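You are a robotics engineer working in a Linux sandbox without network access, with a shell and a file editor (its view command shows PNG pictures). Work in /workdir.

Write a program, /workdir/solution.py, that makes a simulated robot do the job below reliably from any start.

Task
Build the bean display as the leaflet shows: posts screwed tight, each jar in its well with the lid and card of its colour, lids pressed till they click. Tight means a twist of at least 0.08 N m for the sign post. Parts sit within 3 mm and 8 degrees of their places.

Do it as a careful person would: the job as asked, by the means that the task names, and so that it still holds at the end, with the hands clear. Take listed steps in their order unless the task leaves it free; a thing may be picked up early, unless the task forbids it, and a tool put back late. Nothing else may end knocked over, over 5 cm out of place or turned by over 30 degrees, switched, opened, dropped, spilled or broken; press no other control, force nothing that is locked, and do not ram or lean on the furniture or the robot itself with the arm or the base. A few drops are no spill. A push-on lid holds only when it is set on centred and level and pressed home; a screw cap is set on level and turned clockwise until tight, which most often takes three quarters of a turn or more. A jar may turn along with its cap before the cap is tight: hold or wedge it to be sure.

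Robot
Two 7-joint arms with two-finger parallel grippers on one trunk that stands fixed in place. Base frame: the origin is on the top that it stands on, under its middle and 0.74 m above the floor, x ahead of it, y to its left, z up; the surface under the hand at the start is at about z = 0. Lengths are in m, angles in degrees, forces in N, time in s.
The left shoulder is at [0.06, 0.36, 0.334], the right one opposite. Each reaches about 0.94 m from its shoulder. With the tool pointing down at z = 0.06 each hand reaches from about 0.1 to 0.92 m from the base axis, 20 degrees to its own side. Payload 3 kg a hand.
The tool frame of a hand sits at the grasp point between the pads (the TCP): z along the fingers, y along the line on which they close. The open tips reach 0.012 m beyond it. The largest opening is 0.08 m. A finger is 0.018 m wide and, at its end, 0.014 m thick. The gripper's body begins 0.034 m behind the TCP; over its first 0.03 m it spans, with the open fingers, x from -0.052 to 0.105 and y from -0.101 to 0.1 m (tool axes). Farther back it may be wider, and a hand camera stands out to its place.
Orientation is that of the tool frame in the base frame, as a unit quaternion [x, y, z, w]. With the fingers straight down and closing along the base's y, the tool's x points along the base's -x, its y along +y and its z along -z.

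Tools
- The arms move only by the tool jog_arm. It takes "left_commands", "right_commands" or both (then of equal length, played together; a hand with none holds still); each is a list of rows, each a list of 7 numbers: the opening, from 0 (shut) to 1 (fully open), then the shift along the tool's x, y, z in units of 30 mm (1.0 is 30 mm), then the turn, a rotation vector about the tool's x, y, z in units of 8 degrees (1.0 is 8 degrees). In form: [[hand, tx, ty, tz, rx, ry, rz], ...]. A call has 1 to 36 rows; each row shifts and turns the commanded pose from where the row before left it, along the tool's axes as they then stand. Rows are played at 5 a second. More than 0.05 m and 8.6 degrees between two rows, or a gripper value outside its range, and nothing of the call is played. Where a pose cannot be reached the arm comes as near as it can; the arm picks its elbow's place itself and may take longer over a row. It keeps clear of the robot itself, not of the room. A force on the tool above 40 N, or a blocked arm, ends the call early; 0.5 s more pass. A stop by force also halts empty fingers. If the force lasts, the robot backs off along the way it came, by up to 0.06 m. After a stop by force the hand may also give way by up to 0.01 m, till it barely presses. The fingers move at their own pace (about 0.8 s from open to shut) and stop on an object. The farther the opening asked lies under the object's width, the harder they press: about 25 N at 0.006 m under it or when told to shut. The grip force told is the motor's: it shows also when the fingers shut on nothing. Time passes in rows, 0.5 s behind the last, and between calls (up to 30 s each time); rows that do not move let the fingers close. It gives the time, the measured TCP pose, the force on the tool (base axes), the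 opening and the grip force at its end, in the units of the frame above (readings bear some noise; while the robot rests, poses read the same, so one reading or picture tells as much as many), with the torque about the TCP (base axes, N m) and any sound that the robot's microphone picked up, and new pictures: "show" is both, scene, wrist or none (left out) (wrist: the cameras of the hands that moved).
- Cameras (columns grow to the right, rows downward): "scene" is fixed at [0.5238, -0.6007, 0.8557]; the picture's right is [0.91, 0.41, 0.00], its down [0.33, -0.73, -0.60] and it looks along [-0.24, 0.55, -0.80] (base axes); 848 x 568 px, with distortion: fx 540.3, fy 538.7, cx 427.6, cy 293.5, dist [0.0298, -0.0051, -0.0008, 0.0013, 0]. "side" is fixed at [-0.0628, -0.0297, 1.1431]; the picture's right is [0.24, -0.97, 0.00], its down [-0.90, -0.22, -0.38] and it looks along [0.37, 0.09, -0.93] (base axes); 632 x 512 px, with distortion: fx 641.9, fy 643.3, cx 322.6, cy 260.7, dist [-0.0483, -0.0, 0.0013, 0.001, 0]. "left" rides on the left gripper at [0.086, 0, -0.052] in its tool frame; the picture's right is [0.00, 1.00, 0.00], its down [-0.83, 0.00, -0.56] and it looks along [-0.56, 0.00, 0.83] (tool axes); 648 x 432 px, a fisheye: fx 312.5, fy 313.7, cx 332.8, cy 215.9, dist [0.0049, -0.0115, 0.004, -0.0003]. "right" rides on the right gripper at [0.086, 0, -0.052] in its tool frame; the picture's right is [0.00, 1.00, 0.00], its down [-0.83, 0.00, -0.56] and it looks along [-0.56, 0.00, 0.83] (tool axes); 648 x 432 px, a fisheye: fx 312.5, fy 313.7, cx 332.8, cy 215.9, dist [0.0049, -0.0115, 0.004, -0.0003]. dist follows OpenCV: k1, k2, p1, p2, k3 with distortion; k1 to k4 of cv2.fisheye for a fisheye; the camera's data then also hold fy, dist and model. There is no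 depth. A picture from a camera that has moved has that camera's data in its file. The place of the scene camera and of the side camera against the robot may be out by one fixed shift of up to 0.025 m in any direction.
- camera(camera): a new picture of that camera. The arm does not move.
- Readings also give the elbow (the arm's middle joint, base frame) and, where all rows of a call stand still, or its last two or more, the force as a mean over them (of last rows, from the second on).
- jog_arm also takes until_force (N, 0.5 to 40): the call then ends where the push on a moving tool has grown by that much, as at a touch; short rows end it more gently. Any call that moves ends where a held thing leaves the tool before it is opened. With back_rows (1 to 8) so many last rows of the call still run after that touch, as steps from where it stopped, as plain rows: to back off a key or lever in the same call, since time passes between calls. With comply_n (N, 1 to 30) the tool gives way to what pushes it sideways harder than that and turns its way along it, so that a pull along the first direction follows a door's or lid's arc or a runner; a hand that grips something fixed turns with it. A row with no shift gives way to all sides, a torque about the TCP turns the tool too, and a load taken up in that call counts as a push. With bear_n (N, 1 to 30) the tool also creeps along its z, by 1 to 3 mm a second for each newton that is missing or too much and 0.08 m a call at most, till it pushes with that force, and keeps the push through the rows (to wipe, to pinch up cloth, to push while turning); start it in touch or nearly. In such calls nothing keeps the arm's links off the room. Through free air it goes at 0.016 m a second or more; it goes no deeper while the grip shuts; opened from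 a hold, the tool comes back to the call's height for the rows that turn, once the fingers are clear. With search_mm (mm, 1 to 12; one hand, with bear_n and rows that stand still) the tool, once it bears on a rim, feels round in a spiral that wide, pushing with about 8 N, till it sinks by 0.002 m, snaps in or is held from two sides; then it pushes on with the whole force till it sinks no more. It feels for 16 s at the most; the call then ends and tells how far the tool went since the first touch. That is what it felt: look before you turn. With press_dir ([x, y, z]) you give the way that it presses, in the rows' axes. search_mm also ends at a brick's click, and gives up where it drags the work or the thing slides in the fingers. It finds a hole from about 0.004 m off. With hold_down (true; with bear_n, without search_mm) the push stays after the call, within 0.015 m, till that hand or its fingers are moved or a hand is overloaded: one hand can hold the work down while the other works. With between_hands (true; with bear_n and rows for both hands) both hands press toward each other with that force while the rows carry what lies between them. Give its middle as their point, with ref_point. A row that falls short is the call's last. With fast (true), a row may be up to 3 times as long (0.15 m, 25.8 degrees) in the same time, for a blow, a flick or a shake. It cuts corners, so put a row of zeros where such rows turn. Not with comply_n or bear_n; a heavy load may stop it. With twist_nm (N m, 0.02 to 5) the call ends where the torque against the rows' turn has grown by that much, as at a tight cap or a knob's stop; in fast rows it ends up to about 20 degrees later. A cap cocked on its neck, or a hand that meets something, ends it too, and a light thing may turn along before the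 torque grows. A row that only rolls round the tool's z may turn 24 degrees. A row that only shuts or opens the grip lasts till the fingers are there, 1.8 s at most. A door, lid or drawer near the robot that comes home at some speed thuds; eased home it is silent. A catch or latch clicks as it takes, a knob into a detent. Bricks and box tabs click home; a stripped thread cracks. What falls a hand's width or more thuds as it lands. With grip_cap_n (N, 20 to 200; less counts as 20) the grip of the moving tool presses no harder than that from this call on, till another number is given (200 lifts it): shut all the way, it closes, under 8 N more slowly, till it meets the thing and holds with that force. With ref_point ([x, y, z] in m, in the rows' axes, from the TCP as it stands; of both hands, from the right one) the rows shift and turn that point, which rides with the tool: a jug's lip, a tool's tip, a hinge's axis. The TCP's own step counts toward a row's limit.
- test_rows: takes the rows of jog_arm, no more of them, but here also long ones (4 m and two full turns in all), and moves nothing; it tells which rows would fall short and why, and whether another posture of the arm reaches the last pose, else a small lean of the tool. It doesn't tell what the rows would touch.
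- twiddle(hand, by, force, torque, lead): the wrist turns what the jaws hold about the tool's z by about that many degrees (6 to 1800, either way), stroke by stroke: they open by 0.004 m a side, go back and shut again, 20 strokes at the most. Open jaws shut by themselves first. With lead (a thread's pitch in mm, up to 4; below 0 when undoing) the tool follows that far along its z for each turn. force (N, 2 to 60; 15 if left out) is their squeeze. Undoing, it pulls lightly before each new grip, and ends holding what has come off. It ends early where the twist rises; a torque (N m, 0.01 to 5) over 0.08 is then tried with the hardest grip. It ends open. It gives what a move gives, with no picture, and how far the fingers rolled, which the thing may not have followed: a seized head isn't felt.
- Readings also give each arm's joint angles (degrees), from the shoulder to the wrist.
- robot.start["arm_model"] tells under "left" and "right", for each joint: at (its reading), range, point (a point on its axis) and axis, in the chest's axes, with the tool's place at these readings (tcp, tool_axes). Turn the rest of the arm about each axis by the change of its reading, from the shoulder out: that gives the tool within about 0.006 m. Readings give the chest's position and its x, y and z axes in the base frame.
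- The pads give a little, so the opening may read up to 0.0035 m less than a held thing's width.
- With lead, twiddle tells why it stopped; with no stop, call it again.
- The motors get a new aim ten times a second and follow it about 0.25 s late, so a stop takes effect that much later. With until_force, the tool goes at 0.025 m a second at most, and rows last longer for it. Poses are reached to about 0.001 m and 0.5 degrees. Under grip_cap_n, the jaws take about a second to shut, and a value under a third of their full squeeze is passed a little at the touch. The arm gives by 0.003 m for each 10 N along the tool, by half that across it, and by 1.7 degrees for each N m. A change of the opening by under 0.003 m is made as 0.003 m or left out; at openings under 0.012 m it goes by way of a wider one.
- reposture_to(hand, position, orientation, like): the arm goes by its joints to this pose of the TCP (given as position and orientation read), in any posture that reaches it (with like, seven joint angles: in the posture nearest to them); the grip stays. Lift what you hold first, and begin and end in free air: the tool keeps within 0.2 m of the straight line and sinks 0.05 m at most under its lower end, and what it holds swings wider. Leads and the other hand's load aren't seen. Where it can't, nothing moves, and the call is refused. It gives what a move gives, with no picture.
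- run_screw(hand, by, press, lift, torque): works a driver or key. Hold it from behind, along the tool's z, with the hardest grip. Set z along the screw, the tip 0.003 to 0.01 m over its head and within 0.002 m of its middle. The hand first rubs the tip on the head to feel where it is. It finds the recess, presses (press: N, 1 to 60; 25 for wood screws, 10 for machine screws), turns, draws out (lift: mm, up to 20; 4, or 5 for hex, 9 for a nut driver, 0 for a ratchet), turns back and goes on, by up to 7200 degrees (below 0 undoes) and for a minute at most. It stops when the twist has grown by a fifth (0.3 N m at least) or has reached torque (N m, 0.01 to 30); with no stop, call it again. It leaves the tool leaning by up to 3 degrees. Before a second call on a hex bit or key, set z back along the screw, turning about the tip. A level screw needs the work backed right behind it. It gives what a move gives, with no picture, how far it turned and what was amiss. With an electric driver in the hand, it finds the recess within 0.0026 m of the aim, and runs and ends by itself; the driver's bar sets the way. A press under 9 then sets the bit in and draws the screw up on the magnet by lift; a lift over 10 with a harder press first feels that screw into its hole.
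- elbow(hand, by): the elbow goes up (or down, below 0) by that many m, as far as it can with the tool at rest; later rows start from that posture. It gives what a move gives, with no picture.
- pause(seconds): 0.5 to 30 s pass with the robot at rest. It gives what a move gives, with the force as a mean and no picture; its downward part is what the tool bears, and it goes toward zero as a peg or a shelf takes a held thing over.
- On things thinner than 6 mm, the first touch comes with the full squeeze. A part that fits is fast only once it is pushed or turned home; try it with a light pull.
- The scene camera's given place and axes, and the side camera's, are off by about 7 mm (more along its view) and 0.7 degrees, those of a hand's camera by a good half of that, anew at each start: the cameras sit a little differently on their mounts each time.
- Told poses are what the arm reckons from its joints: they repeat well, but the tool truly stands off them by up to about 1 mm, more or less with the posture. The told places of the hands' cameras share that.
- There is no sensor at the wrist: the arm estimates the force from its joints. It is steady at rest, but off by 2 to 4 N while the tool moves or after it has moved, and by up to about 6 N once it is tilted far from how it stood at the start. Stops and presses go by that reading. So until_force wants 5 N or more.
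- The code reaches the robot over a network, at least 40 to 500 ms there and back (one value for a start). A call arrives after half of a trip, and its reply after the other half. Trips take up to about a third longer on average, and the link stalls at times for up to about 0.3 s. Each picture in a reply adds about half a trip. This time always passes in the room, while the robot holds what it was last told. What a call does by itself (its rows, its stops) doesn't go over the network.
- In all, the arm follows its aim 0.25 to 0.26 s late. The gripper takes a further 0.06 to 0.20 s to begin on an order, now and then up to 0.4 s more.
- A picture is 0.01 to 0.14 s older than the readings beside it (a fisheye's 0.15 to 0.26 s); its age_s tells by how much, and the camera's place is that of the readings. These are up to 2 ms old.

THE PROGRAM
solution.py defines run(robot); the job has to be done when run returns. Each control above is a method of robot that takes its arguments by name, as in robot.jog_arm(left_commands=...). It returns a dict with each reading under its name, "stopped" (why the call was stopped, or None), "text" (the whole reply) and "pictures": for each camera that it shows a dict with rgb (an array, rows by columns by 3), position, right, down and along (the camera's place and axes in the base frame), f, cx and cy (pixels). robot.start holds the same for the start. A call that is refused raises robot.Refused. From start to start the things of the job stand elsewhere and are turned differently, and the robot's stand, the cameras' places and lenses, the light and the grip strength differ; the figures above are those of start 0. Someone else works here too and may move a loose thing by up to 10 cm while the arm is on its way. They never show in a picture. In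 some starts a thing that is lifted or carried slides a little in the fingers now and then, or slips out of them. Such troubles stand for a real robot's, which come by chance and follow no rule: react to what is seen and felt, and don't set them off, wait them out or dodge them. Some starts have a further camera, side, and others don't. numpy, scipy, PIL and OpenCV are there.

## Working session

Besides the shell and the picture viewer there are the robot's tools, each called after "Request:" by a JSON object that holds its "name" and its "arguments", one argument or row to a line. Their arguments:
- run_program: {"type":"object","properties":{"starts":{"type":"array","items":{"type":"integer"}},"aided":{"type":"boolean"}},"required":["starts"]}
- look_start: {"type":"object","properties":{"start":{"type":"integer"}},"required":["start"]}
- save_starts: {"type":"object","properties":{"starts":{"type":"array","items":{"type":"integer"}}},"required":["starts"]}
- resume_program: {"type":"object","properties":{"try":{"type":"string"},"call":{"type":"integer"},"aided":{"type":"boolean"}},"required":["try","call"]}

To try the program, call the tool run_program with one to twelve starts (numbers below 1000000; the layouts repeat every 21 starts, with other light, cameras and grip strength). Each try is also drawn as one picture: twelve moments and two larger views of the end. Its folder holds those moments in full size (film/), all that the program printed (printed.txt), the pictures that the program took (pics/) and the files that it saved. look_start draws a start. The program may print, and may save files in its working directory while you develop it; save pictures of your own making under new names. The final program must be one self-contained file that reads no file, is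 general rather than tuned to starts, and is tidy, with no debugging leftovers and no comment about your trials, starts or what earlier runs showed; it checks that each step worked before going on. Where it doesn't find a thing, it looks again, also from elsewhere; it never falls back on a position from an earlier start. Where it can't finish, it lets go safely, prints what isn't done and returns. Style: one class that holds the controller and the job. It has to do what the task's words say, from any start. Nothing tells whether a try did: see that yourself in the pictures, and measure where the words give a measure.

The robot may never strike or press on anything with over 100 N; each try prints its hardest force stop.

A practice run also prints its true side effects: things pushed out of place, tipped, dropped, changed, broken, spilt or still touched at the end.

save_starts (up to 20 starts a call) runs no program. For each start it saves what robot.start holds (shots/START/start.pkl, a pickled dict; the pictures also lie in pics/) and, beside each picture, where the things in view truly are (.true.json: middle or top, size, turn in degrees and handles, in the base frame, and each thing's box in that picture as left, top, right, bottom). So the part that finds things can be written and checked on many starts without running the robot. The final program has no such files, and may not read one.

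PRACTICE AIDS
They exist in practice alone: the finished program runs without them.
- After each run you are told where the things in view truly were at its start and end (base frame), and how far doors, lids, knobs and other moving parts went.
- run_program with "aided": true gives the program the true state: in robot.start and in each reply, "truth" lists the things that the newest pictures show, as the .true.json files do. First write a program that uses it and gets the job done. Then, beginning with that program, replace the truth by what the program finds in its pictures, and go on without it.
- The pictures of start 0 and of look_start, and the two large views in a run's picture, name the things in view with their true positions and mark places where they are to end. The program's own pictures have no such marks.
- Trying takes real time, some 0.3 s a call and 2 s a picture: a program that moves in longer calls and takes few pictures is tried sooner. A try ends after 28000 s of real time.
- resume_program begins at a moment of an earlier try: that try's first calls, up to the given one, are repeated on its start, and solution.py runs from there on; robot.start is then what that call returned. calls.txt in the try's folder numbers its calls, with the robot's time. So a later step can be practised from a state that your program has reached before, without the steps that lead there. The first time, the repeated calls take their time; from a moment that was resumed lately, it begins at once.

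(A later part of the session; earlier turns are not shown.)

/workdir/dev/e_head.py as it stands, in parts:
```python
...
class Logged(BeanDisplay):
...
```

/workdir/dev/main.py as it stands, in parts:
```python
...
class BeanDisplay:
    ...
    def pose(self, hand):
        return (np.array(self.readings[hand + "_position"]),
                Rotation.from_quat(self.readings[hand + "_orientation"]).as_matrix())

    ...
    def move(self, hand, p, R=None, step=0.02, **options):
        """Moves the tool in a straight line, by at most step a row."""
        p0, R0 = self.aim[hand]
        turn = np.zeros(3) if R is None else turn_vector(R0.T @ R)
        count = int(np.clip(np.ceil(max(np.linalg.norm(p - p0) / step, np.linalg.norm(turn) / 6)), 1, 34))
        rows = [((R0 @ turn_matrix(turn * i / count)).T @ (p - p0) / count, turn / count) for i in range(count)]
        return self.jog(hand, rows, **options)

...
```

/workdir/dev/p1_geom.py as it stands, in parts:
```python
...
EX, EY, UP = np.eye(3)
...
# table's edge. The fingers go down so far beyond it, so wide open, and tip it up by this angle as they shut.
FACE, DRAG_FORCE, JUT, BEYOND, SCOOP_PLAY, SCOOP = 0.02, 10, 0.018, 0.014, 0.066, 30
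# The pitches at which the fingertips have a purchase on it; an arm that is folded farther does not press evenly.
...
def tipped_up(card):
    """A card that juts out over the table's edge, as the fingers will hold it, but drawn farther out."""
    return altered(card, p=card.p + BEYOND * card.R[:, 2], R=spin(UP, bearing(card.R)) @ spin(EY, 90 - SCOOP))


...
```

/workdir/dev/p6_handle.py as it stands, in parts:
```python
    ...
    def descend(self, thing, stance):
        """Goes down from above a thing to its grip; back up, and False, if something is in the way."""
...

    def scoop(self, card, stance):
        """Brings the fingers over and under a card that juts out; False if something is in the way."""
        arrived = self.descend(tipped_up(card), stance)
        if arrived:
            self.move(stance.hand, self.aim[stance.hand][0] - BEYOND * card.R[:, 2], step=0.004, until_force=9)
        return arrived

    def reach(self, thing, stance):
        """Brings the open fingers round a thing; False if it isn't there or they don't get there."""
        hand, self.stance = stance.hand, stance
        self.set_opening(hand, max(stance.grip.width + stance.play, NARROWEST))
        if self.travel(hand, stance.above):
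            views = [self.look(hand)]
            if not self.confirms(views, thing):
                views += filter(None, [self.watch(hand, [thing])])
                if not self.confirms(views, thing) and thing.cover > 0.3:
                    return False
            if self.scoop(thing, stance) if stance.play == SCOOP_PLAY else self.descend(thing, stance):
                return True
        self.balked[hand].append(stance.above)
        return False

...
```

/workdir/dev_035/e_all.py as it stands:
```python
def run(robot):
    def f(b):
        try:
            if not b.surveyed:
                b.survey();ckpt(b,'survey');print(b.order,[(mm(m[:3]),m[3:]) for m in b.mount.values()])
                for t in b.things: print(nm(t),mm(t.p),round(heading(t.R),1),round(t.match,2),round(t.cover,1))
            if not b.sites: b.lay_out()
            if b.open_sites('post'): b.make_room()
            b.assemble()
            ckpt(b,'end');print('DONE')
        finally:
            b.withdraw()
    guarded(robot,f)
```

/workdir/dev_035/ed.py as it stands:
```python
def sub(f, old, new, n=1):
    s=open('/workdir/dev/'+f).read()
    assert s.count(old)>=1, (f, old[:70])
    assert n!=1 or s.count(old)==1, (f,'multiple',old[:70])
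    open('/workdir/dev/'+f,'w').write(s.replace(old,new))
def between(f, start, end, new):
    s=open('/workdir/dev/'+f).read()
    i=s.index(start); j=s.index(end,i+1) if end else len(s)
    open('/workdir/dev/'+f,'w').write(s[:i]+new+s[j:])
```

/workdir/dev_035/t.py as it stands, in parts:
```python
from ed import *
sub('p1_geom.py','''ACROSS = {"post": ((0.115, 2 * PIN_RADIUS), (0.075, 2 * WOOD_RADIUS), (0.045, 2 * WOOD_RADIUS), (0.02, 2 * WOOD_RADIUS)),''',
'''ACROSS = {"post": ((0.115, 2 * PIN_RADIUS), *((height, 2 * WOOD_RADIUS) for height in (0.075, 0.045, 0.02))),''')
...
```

```bash
cd /workdir && awk '/SHOVE/{p=1} p' runs/048_start104/log.txt | grep -v "rubbed\|SHORT\|stroke\|review" | cut -c1-150 | sed 's/-- ckpt//;s/(the readings are from after the stop)//' | uniq | tail -22
```

```text
 605 SHOVE from [  -1.7 -148.4    2. ] -179.0 tilt 0.0 TRUE[-0.3 -0.6 -0. ]
      #17 confirms green card m0.98 c0.82 d[-0.2  0.2  0. ] r[ 0.   -0.   -0.81]
      #18 confirms green card m1.00 c0.82 d[-1.1  0.3  0. ] r[ 0.   -0.   -0.31]
 621 SHOVE from [ -63.2 -149.5    2. ] 179.0 tilt 0.0 TRUE[ 0.2 -0.5 -0. ]
      #19 confirms green card m1.00 c1.00 d[-0.2 -0.5  0. ] r[-0.    0.    0.57]
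   [636] jog_arm right stopped in row 1 (right hand): FORCE [ -59.9 -150.2   18.4] [-1.1  1.   2.4]
      #20 confirms green card m0.98 c1.00 d[-0.5  0.2  0. ] r[ 0.   -0.   -0.01]
 640 SHOVE from [ -64.1 -150.4    2. ] 180.0 tilt 0.0 TRUE[ 0.1  0.4 -0. ]
      #21 confirms green card m0.99 c0.96 d[0.3 0.1 0. ] r[ 0.   -0.   -0.06]
      #22 confirms green card m1.00 c0.96 d[-0.9  0.3  0. ] r[ 0.   -0.   -0.28]
 652 == green card [ -61.7 -140.8    2. ] -> [207.4  72.2  14.1] right pitch 15 grip [ 0. 22. 44.] cost 6.2 t=1602 cpu=78
      #23 confirms green card m1.00 c1.00 d[-0.6 -0.3  0. ] r[-0.   0.   0.2]
SCOOP from [ -85.3 -141.1    2. ] 180.0 TRUE[ 0.3  1.1 -0. ]
      #25 take_aim v2 m0.75 c1.73 d[ -0.2  -1.5 -13.5] r3.7 lean3.8 TRUE[ 0.3 -0.   1.2] t176
      #27 take_aim v2 m0.80 c1.73 d[ 0.2 -0.1  0.9] r0.3 lean0.6 TRUE[-0.5 -0.  -0.2] t180
   [696] lower True off [0.1 0.2 7.1] F [-0.5 -1.8 -0.5] w 0.003
      #29 seen_in v2 m0.86 c1.23 d[ 0.2  0.1 -1.6] r0.4 lean0.5 TRUE[ 0.  -0.5  1.4] t180
      #31 finish v2 m0.65 c2.00 d[-0.5  0.6 -1.7] r0.7 lean0.3 TRUE[0.8 0.4 1.6] t180
      #31 <genexpr> green card m0.54 c1.83 d[-0.3  0.4  0. ] r[ 0.    0.   -0.01]
      #31 <genexpr> green card m0.61 c1.87 d[-0.3  0.3  0. ] r[ 0.    0.   -0.39]
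   [707] jog_arm right stopped in row 17 (right hand): FORCE [207.8  67.7  74.3] [-2.6  0.8  0.6]
   press_home True top 60.1
```

```bash
cd /workdir && python3 - <<'E'
import sys;sys.path.insert(0,'dev')
from ed import *
between('p6_handle.py','    def scoop','    def reach','''    def scoop(self, card, stance):
        """Brings a finger under a card that juts out, so far that it just misses the table as it shuts."""
        if not self.descend(tipped_up(card), stance):
            return False
        p, R = self.pose(stance.hand)
        tips = p + np.array([[0.009, 0, 0.012], [-0.009, 0, 0.012]]) @ R.T
        shift = (self.table.edge - 0.003 - max(tips[:, 0] - tips[:, 2] * R[0, 1] / R[2, 1])) * EX
        self.move(stance.hand, self.aim[stance.hand][0] + shift, step=0.004, until_force=9)
        card.p = tipped_up(card).p + shift
        return True

''')
sub('p1_geom.py','0.02, 10, 0.018, 0.014, 0.066, 30','0.02, 10, 0.017, 0.014, 0.066, 30')
E
cat dev/e_mix.py; cat > dev/e_cards.py <<'E'
Logged.drops={'card':['hop','hop']}
E
cat dev/e_all.py >> dev/e_cards.py; dev/build.sh dev/e_cards.py
```

```text
def run(robot):
    rng=np.random.default_rng(int(robot.start['pictures']['scene']['f']*10) if 'pictures' in robot.start and 'scene' in robot.start['pictures'] else 0)
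    def f(b):
        try:
            if not b.surveyed:
                b.drops={k:[str(rng.choice(['rise','hop']))] for k in('post','jar','lid','finial')};print(b.drops)
                b.survey();ckpt(b,'survey');print(b.order,[(mm(m[:3]),m[3:]) for m in b.mount.values()])
                for t in b.things: print(nm(t),mm(t.p),round(heading(t.R),1),round(t.match,2),round(t.cover,1))
            if not b.sites: b.lay_out()
            if b.open_sites('post'): b.make_room()
            for k in('post','jar','lid','sign','finial'):
                if k in('sign','finial') and b.open_sites('post') or k=='finial' and b.open_sites('sign'): continue
                if k=='lid': b.sites=[s for s in b.sites if s.kind!='lid' or s.host.thing]
                try: b.do_step(k)
                except RuntimeError as e: print('STEP FAILED',k,e);b.withdraw()
            ckpt(b,'end');print('DONE')
        finally:
            b.withdraw()
    guarded(robot,f)
```

Request:
{"name": "run_program", "arguments": {
  "starts": [106,107,108,109,110,111],
  "aided": true
}}

```text
start 106: the program ran to its end; ended at 1881 s after 795 calls; force stops 0; side effects: none; picture: runs/049_start106/film.png
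truly, at the start (base frame, m): house blend jar middle [0.422, -0.103, 0.031], turned -26.0 degrees; house blend card middle [0.327, -0.455, 0.028], turned -90.0 degrees; highland coffee jar middle [0.132, -0.091, 0.031], turned 37.0 degrees; highland coffee card middle [0.327, -0.375, 0.028], turned -90.0 degrees; filter coffee jar middle [0.09, 0.108, 0.031], turned 43.0 degrees; filter coffee card middle [0.383, -0.455, 0.028], turned -90.0 degrees; valley coffee jar middle [0.591, 0.149, 0.031], turned 179.0 degrees; valley coffee card middle [0.383, -0.375, 0.028], turned -90.0 degrees; brass finial middle [0.133, 0.207, 0.013], turned 75.0 degrees; brass finial middle [0.086, 0.021, 0.013], turned 157.0 degrees; header sign middle [0.355, -0.104, 0.023], turned -89.0 degrees; jar lid middle [0.246, -0.377, 0.008], turned -133.0 degrees; jar lid middle [0.446, -0.408, 0.008], turned 89.0 degrees; jar lid middle [0.462, -0.512, 0.008], turned 10.0 degrees; jar lid middle [0.42, -0.247, 0.008], turned 63.0 degrees; sign post middle [0.428, 0.061, 0.09], turned -102.0 degrees
truly, at the end (base frame, m): house blend jar middle [0.257, 0.006, 0.045], turned 55.0 degrees; house blend card middle [0.275, -0.436, 0.002], turned -49.0 degrees; highland coffee jar middle [0.257, -0.078, 0.045], turned 112.0 degrees; highland coffee card middle [0.292, -0.319, 0.017], turned -180.0 degrees; filter coffee jar middle [0.256, -0.161, 0.045], turned 58.0 degrees; filter coffee card middle [0.206, -0.162, 0.037], turned 90.0 degrees; valley coffee jar middle [0.256, -0.246, 0.045], turned 31.0 degrees; valley coffee card middle [0.207, -0.246, 0.037], turned -90.0 degrees; brass finial middle [0.133, 0.207, 0.013], turned 75.0 degrees; brass finial middle [0.086, 0.021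, 0.013], turned 157.0 degrees; header sign middle [0.355, -0.104, 0.023], turned -89.0 degrees; jar lid middle [0.257, 0.006, 0.074], turned -42.0 degrees; jar lid middle [0.257, -0.078, 0.074], turned 149.0 degrees; jar lid middle [0.256, -0.161, 0.074], turned 101.0 degrees; jar lid middle [0.256, -0.246, 0.074], turned 34.0 degrees; sign post middle [0.298, 0.046, 0.1], turned -114.0 degrees
RuntimeError: no way was found to seat each card
198 pics; 795 calls; cpu 288 clock 1880.7 MB 318

start 107: the program ran to its end; ended at 1890 s after 762 calls; force stops 2, the hardest at 55 N; side effects: none; picture: runs/049_start107/film.png
truly, at the start (base frame, m): house blend jar middle [0.51, 0.16, 0.031], turned 0.0 degrees; house blend card middle [0.299, -0.505, 0.028], turned -75.0 degrees; highland coffee jar middle [0.063, 0.108, 0.031], turned 153.0 degrees; highland coffee card middle [0.278, -0.428, 0.028], turned -75.0 degrees; filter coffee jar middle [0.413, 0.147, 0.031], turned -180.0 degrees; filter coffee card middle [0.353, -0.49, 0.028], turned -75.0 degrees; valley coffee jar middle [0.148, 0.074, 0.031], turned -145.0 degrees; valley coffee card middle [0.332, -0.413, 0.028], turned -75.0 degrees; brass finial middle [0.425, 0.046, 0.013], turned 9.0 degrees; brass finial middle [0.419, -0.267, 0.013], turned -172.0 degrees; header sign middle [0.368, -0.161, 0.023], turned -91.0 degrees; jar lid middle [0.14, -0.529, 0.008], turned -155.0 degrees; jar lid middle [0.44, -0.097, 0.008], turned -94.0 degrees; jar lid middle [0.458, -0.419, 0.008], turned 8.0 degrees; jar lid middle [0.463, -0.505, 0.008], turned -5.0 degrees; sign post middle [0.314, 0.158, 0.09], turned -89.0 degrees
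truly, at the end (base frame, m): house blend jar middle [0.266, -0.026, 0.045], turned -58.0 degrees; house blend card middle [0.215, -0.029, 0.037], turned 93.0 degrees; highland coffee jar middle [0.268, -0.111, 0.045], turned 141.0 degrees; highland coffee card middle [0.218, -0.114, 0.037], turned -88.0 degrees; filter coffee jar middle [0.274, -0.194, 0.045], turned 156.0 degrees; filter coffee card middle [0.222, -0.197, 0.037], turned 92.0 degrees; valley coffee jar middle [0.276, -0.278, 0.045], turned -23.0 degrees; valley coffee card middle [0.391, -0.272, 0.009], turned -92.0 degrees; brass finial middle [0.425, 0.046, 0.013], turned 9.0 degrees; brass finial middle [0.423, -0.268, 0.013], turned -168.0 degrees; header sign middle [0.364, -0.161, 0.023], turned -92.0 degrees; jar lid middle [0.266, -0.026, 0.074], turned 75.0 degrees; jar lid middle [0.268, -0.111, 0.074], turned -106.0 degrees; jar lid middle [0.274, -0.194, 0.074], turned 24.0 degrees; jar lid middle [0.276, -0.278, 0.074], turned 54.0 degrees; sign post middle [0.303, 0.014, 0.1], turned -93.0 degrees
RuntimeError: a card lies flat where it cannot be slid away
156 pics; 762 calls; cpu 408 clock 1890.2 MB 322

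start 108: the simulator could not run this start; take another

start 109: the program ran to its end; ended at 2331 s after 1076 calls; force stops 5, the hardest at 40 N; side effects: none; picture: runs/049_start109/film.png
truly, at the start (base frame, m): house blend jar middle [0.388, 0.266, 0.031], turned -125.0 degrees; house blend card middle [0.279, -0.522, 0.028], turned -89.0 degrees; highland coffee jar middle [0.106, 0.063, 0.031], turned 131.0 degrees; highland coffee card middle [0.278, -0.442, 0.028], turned -89.0 degrees; filter coffee jar middle [0.071, 0.203, 0.031], turned 0.0 degrees; filter coffee card middle [0.335, -0.521, 0.028], turned -89.0 degrees; valley coffee jar middle [0.229, 0.081, 0.031], turned 61.0 degrees; valley coffee card middle [0.334, -0.441, 0.028], turned -89.0 degrees; brass finial middle [0.398, -0.397, 0.013], turned 176.0 degrees; brass finial middle [0.468, -0.002, 0.013], turned 31.0 degrees; header sign middle [0.358, -0.178, 0.023], turned -89.0 degrees; jar lid middle [0.127, -0.576, 0.008], turned -1.0 degrees; jar lid middle [0.458, -0.159, 0.008], turned -16.0 degrees; jar lid middle [0.462, -0.499, 0.008], turned 139.0 degrees; jar lid middle [0.438, -0.247, 0.008], turned -120.0 degrees; sign post middle [0.366, 0.115, 0.09], turned -74.0 degrees
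truly, at the end (base frame, m): house blend jar middle [0.266, -0.026, 0.045], turned -124.0 degrees; house blend card middle [0.213, -0.028, 0.037], turned 92.0 degrees; highland coffee jar middle [0.267, -0.11, 0.045], turned 163.0 degrees; highland coffee card middle [0.216, -0.112, 0.037], turned 92.0 degrees; filter coffee jar middle [0.27, -0.194, 0.045], turned 92.0 degrees; filter coffee card middle [0.219, -0.196, 0.037], turned 92.0 degrees; valley coffee jar middle [0.273, -0.279, 0.045], turned -102.0 degrees; valley coffee card middle [0.223, -0.281, 0.037], turned 92.0 degrees; brass finial middle [0.303, 0.013, 0.181], turned 75.0 degrees; brass finial middle [0.315, -0.316, 0.181], turned -27.0 degrees; header sign middle [0.308, -0.152, 0.146], turned 92.0 degrees; jar lid middle [0.266, -0.026, 0.074], turned -14.0 degrees; jar lid middle [0.267, -0.11, 0.074], turned -31.0 degrees; jar lid middle [0.27, -0.194, 0.074], turned -158.0 degrees; jar lid middle [0.273, -0.279, 0.074], turned 45.0 degrees; sign post middle [0.315, -0.316, 0.1], turned -162.0 degrees
214 pics; 1075 calls; cpu 384 clock 2331.0 MB 306

start 110: the program ran to its end; ended at 1835 s after 736 calls; force stops 1, the hardest at 52 N; side effects: none; picture: runs/049_start110/film.png
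truly, at the start (base frame, m): house blend jar middle [0.113, 0.106, 0.031], turned 15.0 degrees; house blend card middle [0.328, -0.49, 0.028], turned -91.0 degrees; highland coffee jar middle [0.238, 0.091, 0.031], turned 140.0 degrees; highland coffee card middle [0.329, -0.41, 0.028], turned -91.0 degrees; filter coffee jar middle [0.421, -0.105, 0.031], turned 0.0 degrees; filter coffee card middle [0.384, -0.491, 0.028], turned -91.0 degrees; valley coffee jar middle [0.267, 0.244, 0.031], turned 79.0 degrees; valley coffee card middle [0.385, -0.411, 0.028], turned -91.0 degrees; brass finial middle [0.461, 0.111, 0.013], turned 179.0 degrees; brass finial middle [0.093, -0.103, 0.013], turned -45.0 degrees; header sign middle [0.354, -0.161, 0.023], turned -91.0 degrees; jar lid middle [0.274, -0.603, 0.008], turned -99.0 degrees; jar lid middle [0.445, -0.003, 0.008], turned 51.0 degrees; jar lid middle [0.112, -0.225, 0.008], turned -66.0 degrees; jar lid middle [0.451, -0.282, 0.008], turned -21.0 degrees; sign post middle [0.398, 0.145, 0.09], turned -90.0 degrees
truly, at the end (base frame, m): house blend jar middle [0.259, -0.02, 0.045], turned -51.0 degrees; house blend card middle [0.377, -0.326, 0.028], turned -172.0 degrees; highland coffee jar middle [0.261, -0.105, 0.045], turned 87.0 degrees; highland coffee card middle [0.287, -0.511, 0.01], turned -1.0 degrees; filter coffee jar middle [0.263, -0.188, 0.045], turned 9.0 degrees; filter coffee card middle [0.211, -0.189, 0.037], turned 90.0 degrees; valley coffee jar middle [0.264, -0.272, 0.045], turned -158.0 degrees; valley coffee card middle [0.212, -0.273, 0.037], turned -90.0 degrees; brass finial middle [0.461, 0.111, 0.013], turned 179.0 degrees; brass finial middle [0.093, -0.103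, 0.013], turned -45.0 degrees; header sign middle [0.354, -0.161, 0.023], turned -91.0 degrees; jar lid middle [0.259, -0.02, 0.074], turned -155.0 degrees; jar lid middle [0.261, -0.105, 0.074], turned -98.0 degrees; jar lid middle [0.263, -0.188, 0.074], turned -54.0 degrees; jar lid middle [0.264, -0.272, 0.074], turned -65.0 degrees; sign post middle [0.303, -0.311, 0.1], turned -147.0 degrees
RuntimeError: no way was found to seat each card
173 pics; 736 calls; cpu 331 clock 1835.4 MB 311

start 111: the program ran to its end; ended at 1474 s after 492 calls; force stops 0; side effects: none; picture: runs/049_start111/film.png
truly, at the start (base frame, m): house blend jar middle [0.254, 0.079, 0.031], turned 146.0 degrees; house blend card middle [0.292, -0.501, 0.028], turned -95.0 degrees; highland coffee jar middle [0.126, -0.207, 0.031], turned 125.0 degrees; highland coffee card middle [0.298, -0.421, 0.028], turned -95.0 degrees; filter coffee jar middle [0.195, 0.198, 0.031], turned -64.0 degrees; filter coffee card middle [0.347, -0.505, 0.028], turned -95.0 degrees; valley coffee jar middle [0.343, 0.288, 0.031], turned 114.0 degrees; valley coffee card middle [0.354, -0.426, 0.028], turned -95.0 degrees; brass finial middle [0.147, 0.029, 0.013], turned 19.0 degrees; brass finial middle [0.505, 0.136, 0.013], turned 107.0 degrees; header sign middle [0.355, -0.147, 0.023], turned -90.0 degrees; jar lid middle [0.142, -0.461, 0.008], turned -2.0 degrees; jar lid middle [0.419, -0.103, 0.008], turned -177.0 degrees; jar lid middle [0.439, -0.349, 0.008], turned 164.0 degrees; jar lid middle [0.424, -0.528, 0.008], turned 18.0 degrees; sign post middle [0.375, 0.194, 0.09], turned -87.0 degrees
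truly, at the end (base frame, m): house blend jar middle [0.264, -0.025, 0.045], turned 119.0 degrees; house blend card middle [0.361, -0.361, 0.035], turned 86.0 degrees; highland coffee jar middle [0.269, -0.11, 0.045], turned 172.0 degrees; highland coffee card middle [0.326, -0.465, 0.018], turned 85.0 degrees; filter coffee jar middle [0.272, -0.192, 0.045], turned -30.0 degrees; filter coffee card middle [0.221, -0.195, 0.037], turned 93.0 degrees; valley coffee jar middle [0.277, -0.277, 0.045], turned -112.0 degrees; valley coffee card middle [0.225, -0.28, 0.037], turned -87.0 degrees; brass finial middle [0.147, 0.029, 0.013], turned 19.0 degrees; brass finial middle [0.505, 0.136, 0.013], turned 107.0 degrees; header sign middle [0.355, -0.147, 0.023], turned -90.0 degrees; jar lid middle [0.264, -0.025, 0.074], turned -150.0 degrees; jar lid middle [0.269, -0.11, 0.074], turned 155.0 degrees; jar lid middle [0.272, -0.192, 0.074], turned -179.0 degrees; jar lid middle [0.277, -0.277, 0.074], turned 79.0 degrees; sign post middle [0.318, -0.314, 0.1], turned -120.0 degrees
RuntimeError: no way was found to seat each card
113 pics; 492 calls; cpu 259 clock 1473.8 MB 314
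```

```bash
cd /workdir; for n in 106 107 109 110 111; do echo "## $n"; awk '/TEST DROP/{p=1} p' runs/049_start$n/log.txt | grep -E "TEST DROP|FOUND|SHOVE|SCOOP|limit at|== .*card|Error:|stroke" | sed -E 's/-- ckpt//;s/\(the readings are from after the stop\)//;s/ t=.*//;s/stopped in row//;s/the force on the tool passed its//;s/ +/ /g' | awk '/stroke/{st=$0;next} /limit at/{print st} /SHOVE/{k++; if(k>2 && k%4) next} {print}' | cut -c1-125 | head -22; done
```

```text
## 106
 TEST DROP green card hop [ 326.9 -352.7 178.7]
 FOUND [-35.7 70.5 33.8] lean 136.0 0.0
 416 == red card [ 326.9 -455.2 5. ] -> [206.1 6.2 14.1] right pitch -15 grip [ -0. -22. 44.] cost 6.3
 TEST DROP red card hop [ 374.7 -365.2 148.9]
 FOUND [-22.1 -19.2 20. ] lean 90.0 0.21
 435 == blue card [ 382.5 -455.2 5. ] -> [ 206.4 -161.8 14.1] right pitch 30 grip [ 0. 22. 44.] cost 5.6
 459 == yellow card [ 382.8 -375.2 5. ] -> [ 206.6 -245.3 14.1] left pitch -15 grip [ -0. -22. 44.] cost 4.9
 489 SHOVE from [ 335.6 -379. 20. ] -136.0 tilt 0.0 TRUE[ 0.4 1. -2. ]
 FOUND [26.8 29.6 -4.2] lean 101.0 0.0
 520 SHOVE from [ 284.6 -432.1 11.4] -136.0 tilt 15.0 TRUE[ 0.4 0.1 -0.4]
 FOUND [28.7 34.5 4.6] lean 112.0 0.0
 FOUND [-2.7 0.9 0. ] lean 112.0 0.84
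 562 SHOVE from [ 273.9 -436. 11.7] -137.0 tilt 22.0 TRUE[ 1.1 0. -9.7]
 FOUND [-0. 0.1 0. ] lean 112.0 0.63
 FOUND [-0.3 -0.1 0. ] lean 112.0 0.62
 FOUND [ 2.9 -3.7 0. ] lean 112.0 0.59
 FOUND [-0. 0.4 0. ] lean 112.0 0.63
 625 SHOVE from [ 273.6 -436. 11.7] -137.0 tilt 22.0 TRUE[ 1.4 0. -9.7]
 FOUND [-0.3 0.1 0. ] lean 112.0 0.62
 FOUND [0.3 0.2 0. ] lean 112.0 0.62
 FOUND [-0.2 -0.4 0. ] lean 112.0 0.61
 FOUND [-0. 0.2 0. ] lean 112.0 0.62
## 107
 TEST DROP yellow card hop [ 353.6 -222.7 245.6]
 FOUND [-12.5 -68.7 47.7] lean 90.0 0.0
 428 == red card [ 298.2 -505. 5. ] -> [214.7 -28.4 14. ] right pitch 15 grip [ 0. 22. 44.] cost 6.2
 TEST DROP red card hop [ 370.5 -407.9 151.3]
 FOUND [ 21.1 -95.7 2. ] lean 90.0 0.0
 445 == green card [ 277.7 -428.1 5. ] -> [ 218.3 -112.4 14. ] left pitch 15 grip [ 0. 22. 44.] cost 6.0
 486 == blue card [ 352.2 -490.5 5. ] -> [ 220.8 -197. 14. ] right pitch 30 grip [ 0. 22. 44.] cost 6.1
 517 SHOVE from [ 408.7 -474.5 2. ] 20.0 tilt 0.0 TRUE[ 0.3 -0.5 -0. ]
 FOUND [ -1.7 -17.2 -0. ] lean 90.0 0.0
 558 SHOVE from [ 323.3 -688.5 2. ] 135.0 tilt 0.0 TRUE[ 0.7 -0.5 -0. ]
 stroke right pitch 15 42 of 42 by [-366.4 -12.5 0. ] turn 45.0 cost -42.2 [-17. 18. -34. 142. 31. 40. 12.]
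 [572] jog_arm right 3 (right hand): limit at 40 N [ 251.7 -703.8 18.2] [1.2 0.5 1.5]
 592 SHOVE from [ 143.4 -702.1 2. ] 180.0 tilt 0.0 TRUE[ 0.6 -0.9 -0. ]
 stroke right pitch 15 17 of 17 by [-174.2 0.4 0. ] turn 1.0 cost -17.2 [-60. 6. -16. 158. -27. 26. -36.]
 [611] jog_arm right 3 (right hand): limit at 55 N [ 128. -705.4 18.1] [-0.4 1.3 -0.2]
 642 SHOVE from [ 38.9 -703.8 2. ] -180.0 tilt 0.0 TRUE[ 0.1 -0.2 -0. ]
 686 == red card [ -61.4 -702.1 2. ] -> [213.6 -29.4 14. ] right pitch 0 grip [ 0. -22. 44.] cost 6.7
SCOOP from [ -84.8 -702.5 2. ] -180.0 TRUE[ 0.8 -0.5 -0. ]
 FOUND [ -3.1 37.5 -14.2] lean 138.0 0.0
 739 SHOVE from [ 391.2 -271.5 16.4] -1.0 tilt 48.0 TRUE[-0.2 0.5 0.6]
 FOUND [ -9.2 0.1 -15.6] lean 108.0 0.0
RuntimeError: a card lies flat where it cannot be slid away
## 109
 TEST DROP yellow card hop [ 360.7 -237.7 244.9]
 FOUND [80.2 43.3 2. ] lean 90.0 0.0
 404 == red card [ 278.2 -521.3 5. ] -> [212.2 -29. 14. ] right pitch 15 grip [ 0. 22. 44.] cost 6.8
 TEST DROP red card hop [ 357.7 -431.7 151.3]
 FOUND [ 29.6 -49.9 2. ] lean 90.0 0.0
 422 == blue card [ 334.1 -520.7 5. ] -> [ 218.1 -196.9 14. ] right pitch -30 grip [ -0. -22. 44.] cost 6.0
 452 == green card [ 277.3 -440.9 5. ] -> [ 215.2 -111.2 14. ] right pitch -30 grip [ -0. -22. 44.] cost 7.1
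 484 SHOVE from [ 386.7 -437.9 2. ] 91.0 tilt 0.0 TRUE[ 0.3 -1.1 -0. ]
 502 SHOVE from [ 426.3 -478.3 2. ] 90.0 tilt 0.0 TRUE[ 0.7 0.3 -0. ]
 525 SHOVE from [ 454. -525.6 2. ] 90.0 tilt 0.0 TRUE[ 1. -0.4 -0. ]
 stroke right pitch 15 59 of 59 by [-472. -122.4 0. ] turn 90.0 cost -54.9 [-45. 24. 28. 136. 116. -19. -94.]
 [559] jog_arm right 7 (right hand): limit at 40 N [ 381.2 -639.9 18.4] [ 0.9 0.7 -0.5]
 stroke right pitch 15 54 of 54 by [-426. -61.8 0. ] turn 89.0 cost -50.1 [ -70. 14. 28. 151. 33. 14. -105.]
 [570] jog_arm right 3 (right hand): limit at 40 N [ 383.5 -640.7 18.5] [-0.5 1.2 -0.5]
 FOUND [33. 39. 0.] lean 90.0 0.0
 582 SHOVE from [ 381.9 -638.9 2. ] 91.0 tilt 0.0 TRUE[ 0.1 -1.1 -0. ]
 stroke right pitch 28 49 of 49 by [-383.6 -24.6 0. ] turn 89.0 cost -44.2 [-10. 18. -29. 143. 145. 8. 45.]
 [615] jog_arm right 4 (right hand): limit at 40 N [ 317.1 -701.7 19. ] [0.4 1.5 2. ]
 643 SHOVE from [ 111. -699.2 2. ] 171.0 tilt 0.0 TRUE[-1. -0.8 -0. ]
 697 SHOVE from [ -78.2 -702.2 2. ] -180.0 tilt 0.0 TRUE[ 0.2 0.2 -0. ]
 709 == red card [ -61.6 -700.9 2. ] -> [212.2 -27.5 14. ] right pitch 0 grip [ 0. -22. 44.] cost 6.6
SCOOP from [ -86.4 -700.6 2. ] 180.0 TRUE[ 1.4 -0.4 -0. ]
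## 110
 TEST DROP green card hop [ 270.3 -304.4 394.8]
 FOUND [ 17. -207.9 8.5] lean 88.0 0.0
 508 == red card [ 327.9 -490.2 5. ] -> [208.9 -21. 14. ] right pitch -15 grip [ -0. -22. 44.] cost 6.1
 TEST DROP red card hop [ 379.2 -250.9 185.5]
 FOUND [ 1.2 -118.9 28. ] lean 90.0 0.0
 531 == blue card [ 383.7 -491.5 5. ] -> [ 209.9 -189. 14. ] right pitch 30 grip [ 0. 22. 44.] cost 5.8
 559 == yellow card [ 385.4 -411.5 5. ] -> [ 211.8 -272.8 14. ] left pitch 15 grip [ 0. 22. 44.] cost 6.7
 590 SHOVE from [ 286.3 -511.7 9.3] 87.0 tilt 17.0 TRUE[0.7 1.7 0.7]
 601 SHOVE from [ 287.8 -510.3 9.3] 88.0 tilt 17.0 TRUE[-0.8 0.3 0.7]
 615 SHOVE from [ 287.8 -510.5 9.3] 89.0 tilt 17.0 TRUE[-0.8 -0.5 0.7]
 643 SHOVE from [ 287.8 -510.8 9.3] 90.0 tilt 17.0 TRUE[-0.8 -0.2 0.7]
 671 SHOVE from [ 287.8 -510.8 9.3] 90.0 tilt 17.0 TRUE[-0.8 -0.2 0.7]
 699 SHOVE from [ 287.7 -511.2 9.3] 89.0 tilt 17.0 TRUE[-0.7 0.2 0.7]
 727 SHOVE from [ 287.6 -511.5 9.3] 89.0 tilt 17.0 TRUE[-0.6 0.5 0.7]
RuntimeError: no way was found to seat each card
## 111
 TEST DROP green card hop [ 352.1 -333. 320.9]
 FOUND [ -0.8 -111.2 53.6] lean 144.0 0.0
 408 == red card [ 291. -500.4 5. ] -> [212.8 -28. 14. ] right pitch -15 grip [ -0. -22. 44.] cost 7.2
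 TEST DROP red card hop [ 355.9 -413.4 149.6]
 FOUND [ 5. 11.5 44.2] lean 113.0 0.0
 431 == blue card [ 346.6 -505.2 5. ] -> [ 220.4 -195.8 14. ] right pitch 30 grip [ 0. 22. 44.] cost 5.9
 459 == yellow card [ 353.6 -425.5 5. ] -> [ 224.2 -278.9 14. ] left pitch -15 grip [ -0. -22. 49.] cost 5.5
RuntimeError: no way was found to seat each card
```

```bash
cd /workdir && ls && ls dev && wc -l dev/p*.py && cat dev/build.sh
```

```text
__pycache__
dev
dev_027
dev_032
dev_034
dev_035
dev_flatcard
pics
runs
shots
solution.py
solution_035.py
start0
base_x.py
bcand.py
bench.py
beval.py
beval2.py
bmatch.py
bshow.py
bsurvey.py
build.sh
calib1.py
calib2.py
cam.py
cover.py
e1.py
e2.py
e3.py
e_all.py
e_card.py
e_cards.py
e_flat.py
e_fr.py
e_head.py
e_lib.py
e_mix.py
e_survey.py
ed.py
ev.sh
fake.py
gstat.py
ksim.py
log.sh
main.py
mont.py
montage.py
mpic.py
off.py
out
p1_geom.py
p2_vision.py
p3_motion.py
p4_look.py
p5_plan.py
p6_handle.py
p7_job.py
p9_run.py
plantest.py
rcases.py
res.sh
rtest.py
seq.py
show.py
slides.py
t.py
t2.py
truth.py
watchtest.py
why.py
   480 dev/p1_geom.py
   479 dev/p2_vision.py
   284 dev/p3_motion.py
   182 dev/p4_look.py
    94 dev/p5_plan.py
   350 dev/p6_handle.py
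   349 dev/p7_job.py
     4 dev/p9_run.py
    21 dev/plantest.py
  2243 total
#!/bin/bash
# build.sh [experiment.py]  (experiment gets dev/e_head.py in front)
cd /workdir; cat dev/p[0-8]_*.py > dev/main.py
if [ -n "$1" ]; then cat dev/main.py dev/e_head.py dev/e_lib.py $1 > solution.py; else cat dev/main.py dev/p9_*.py > solution.py 2>/dev/null; fi
python3 -m py_compile solution.py
```

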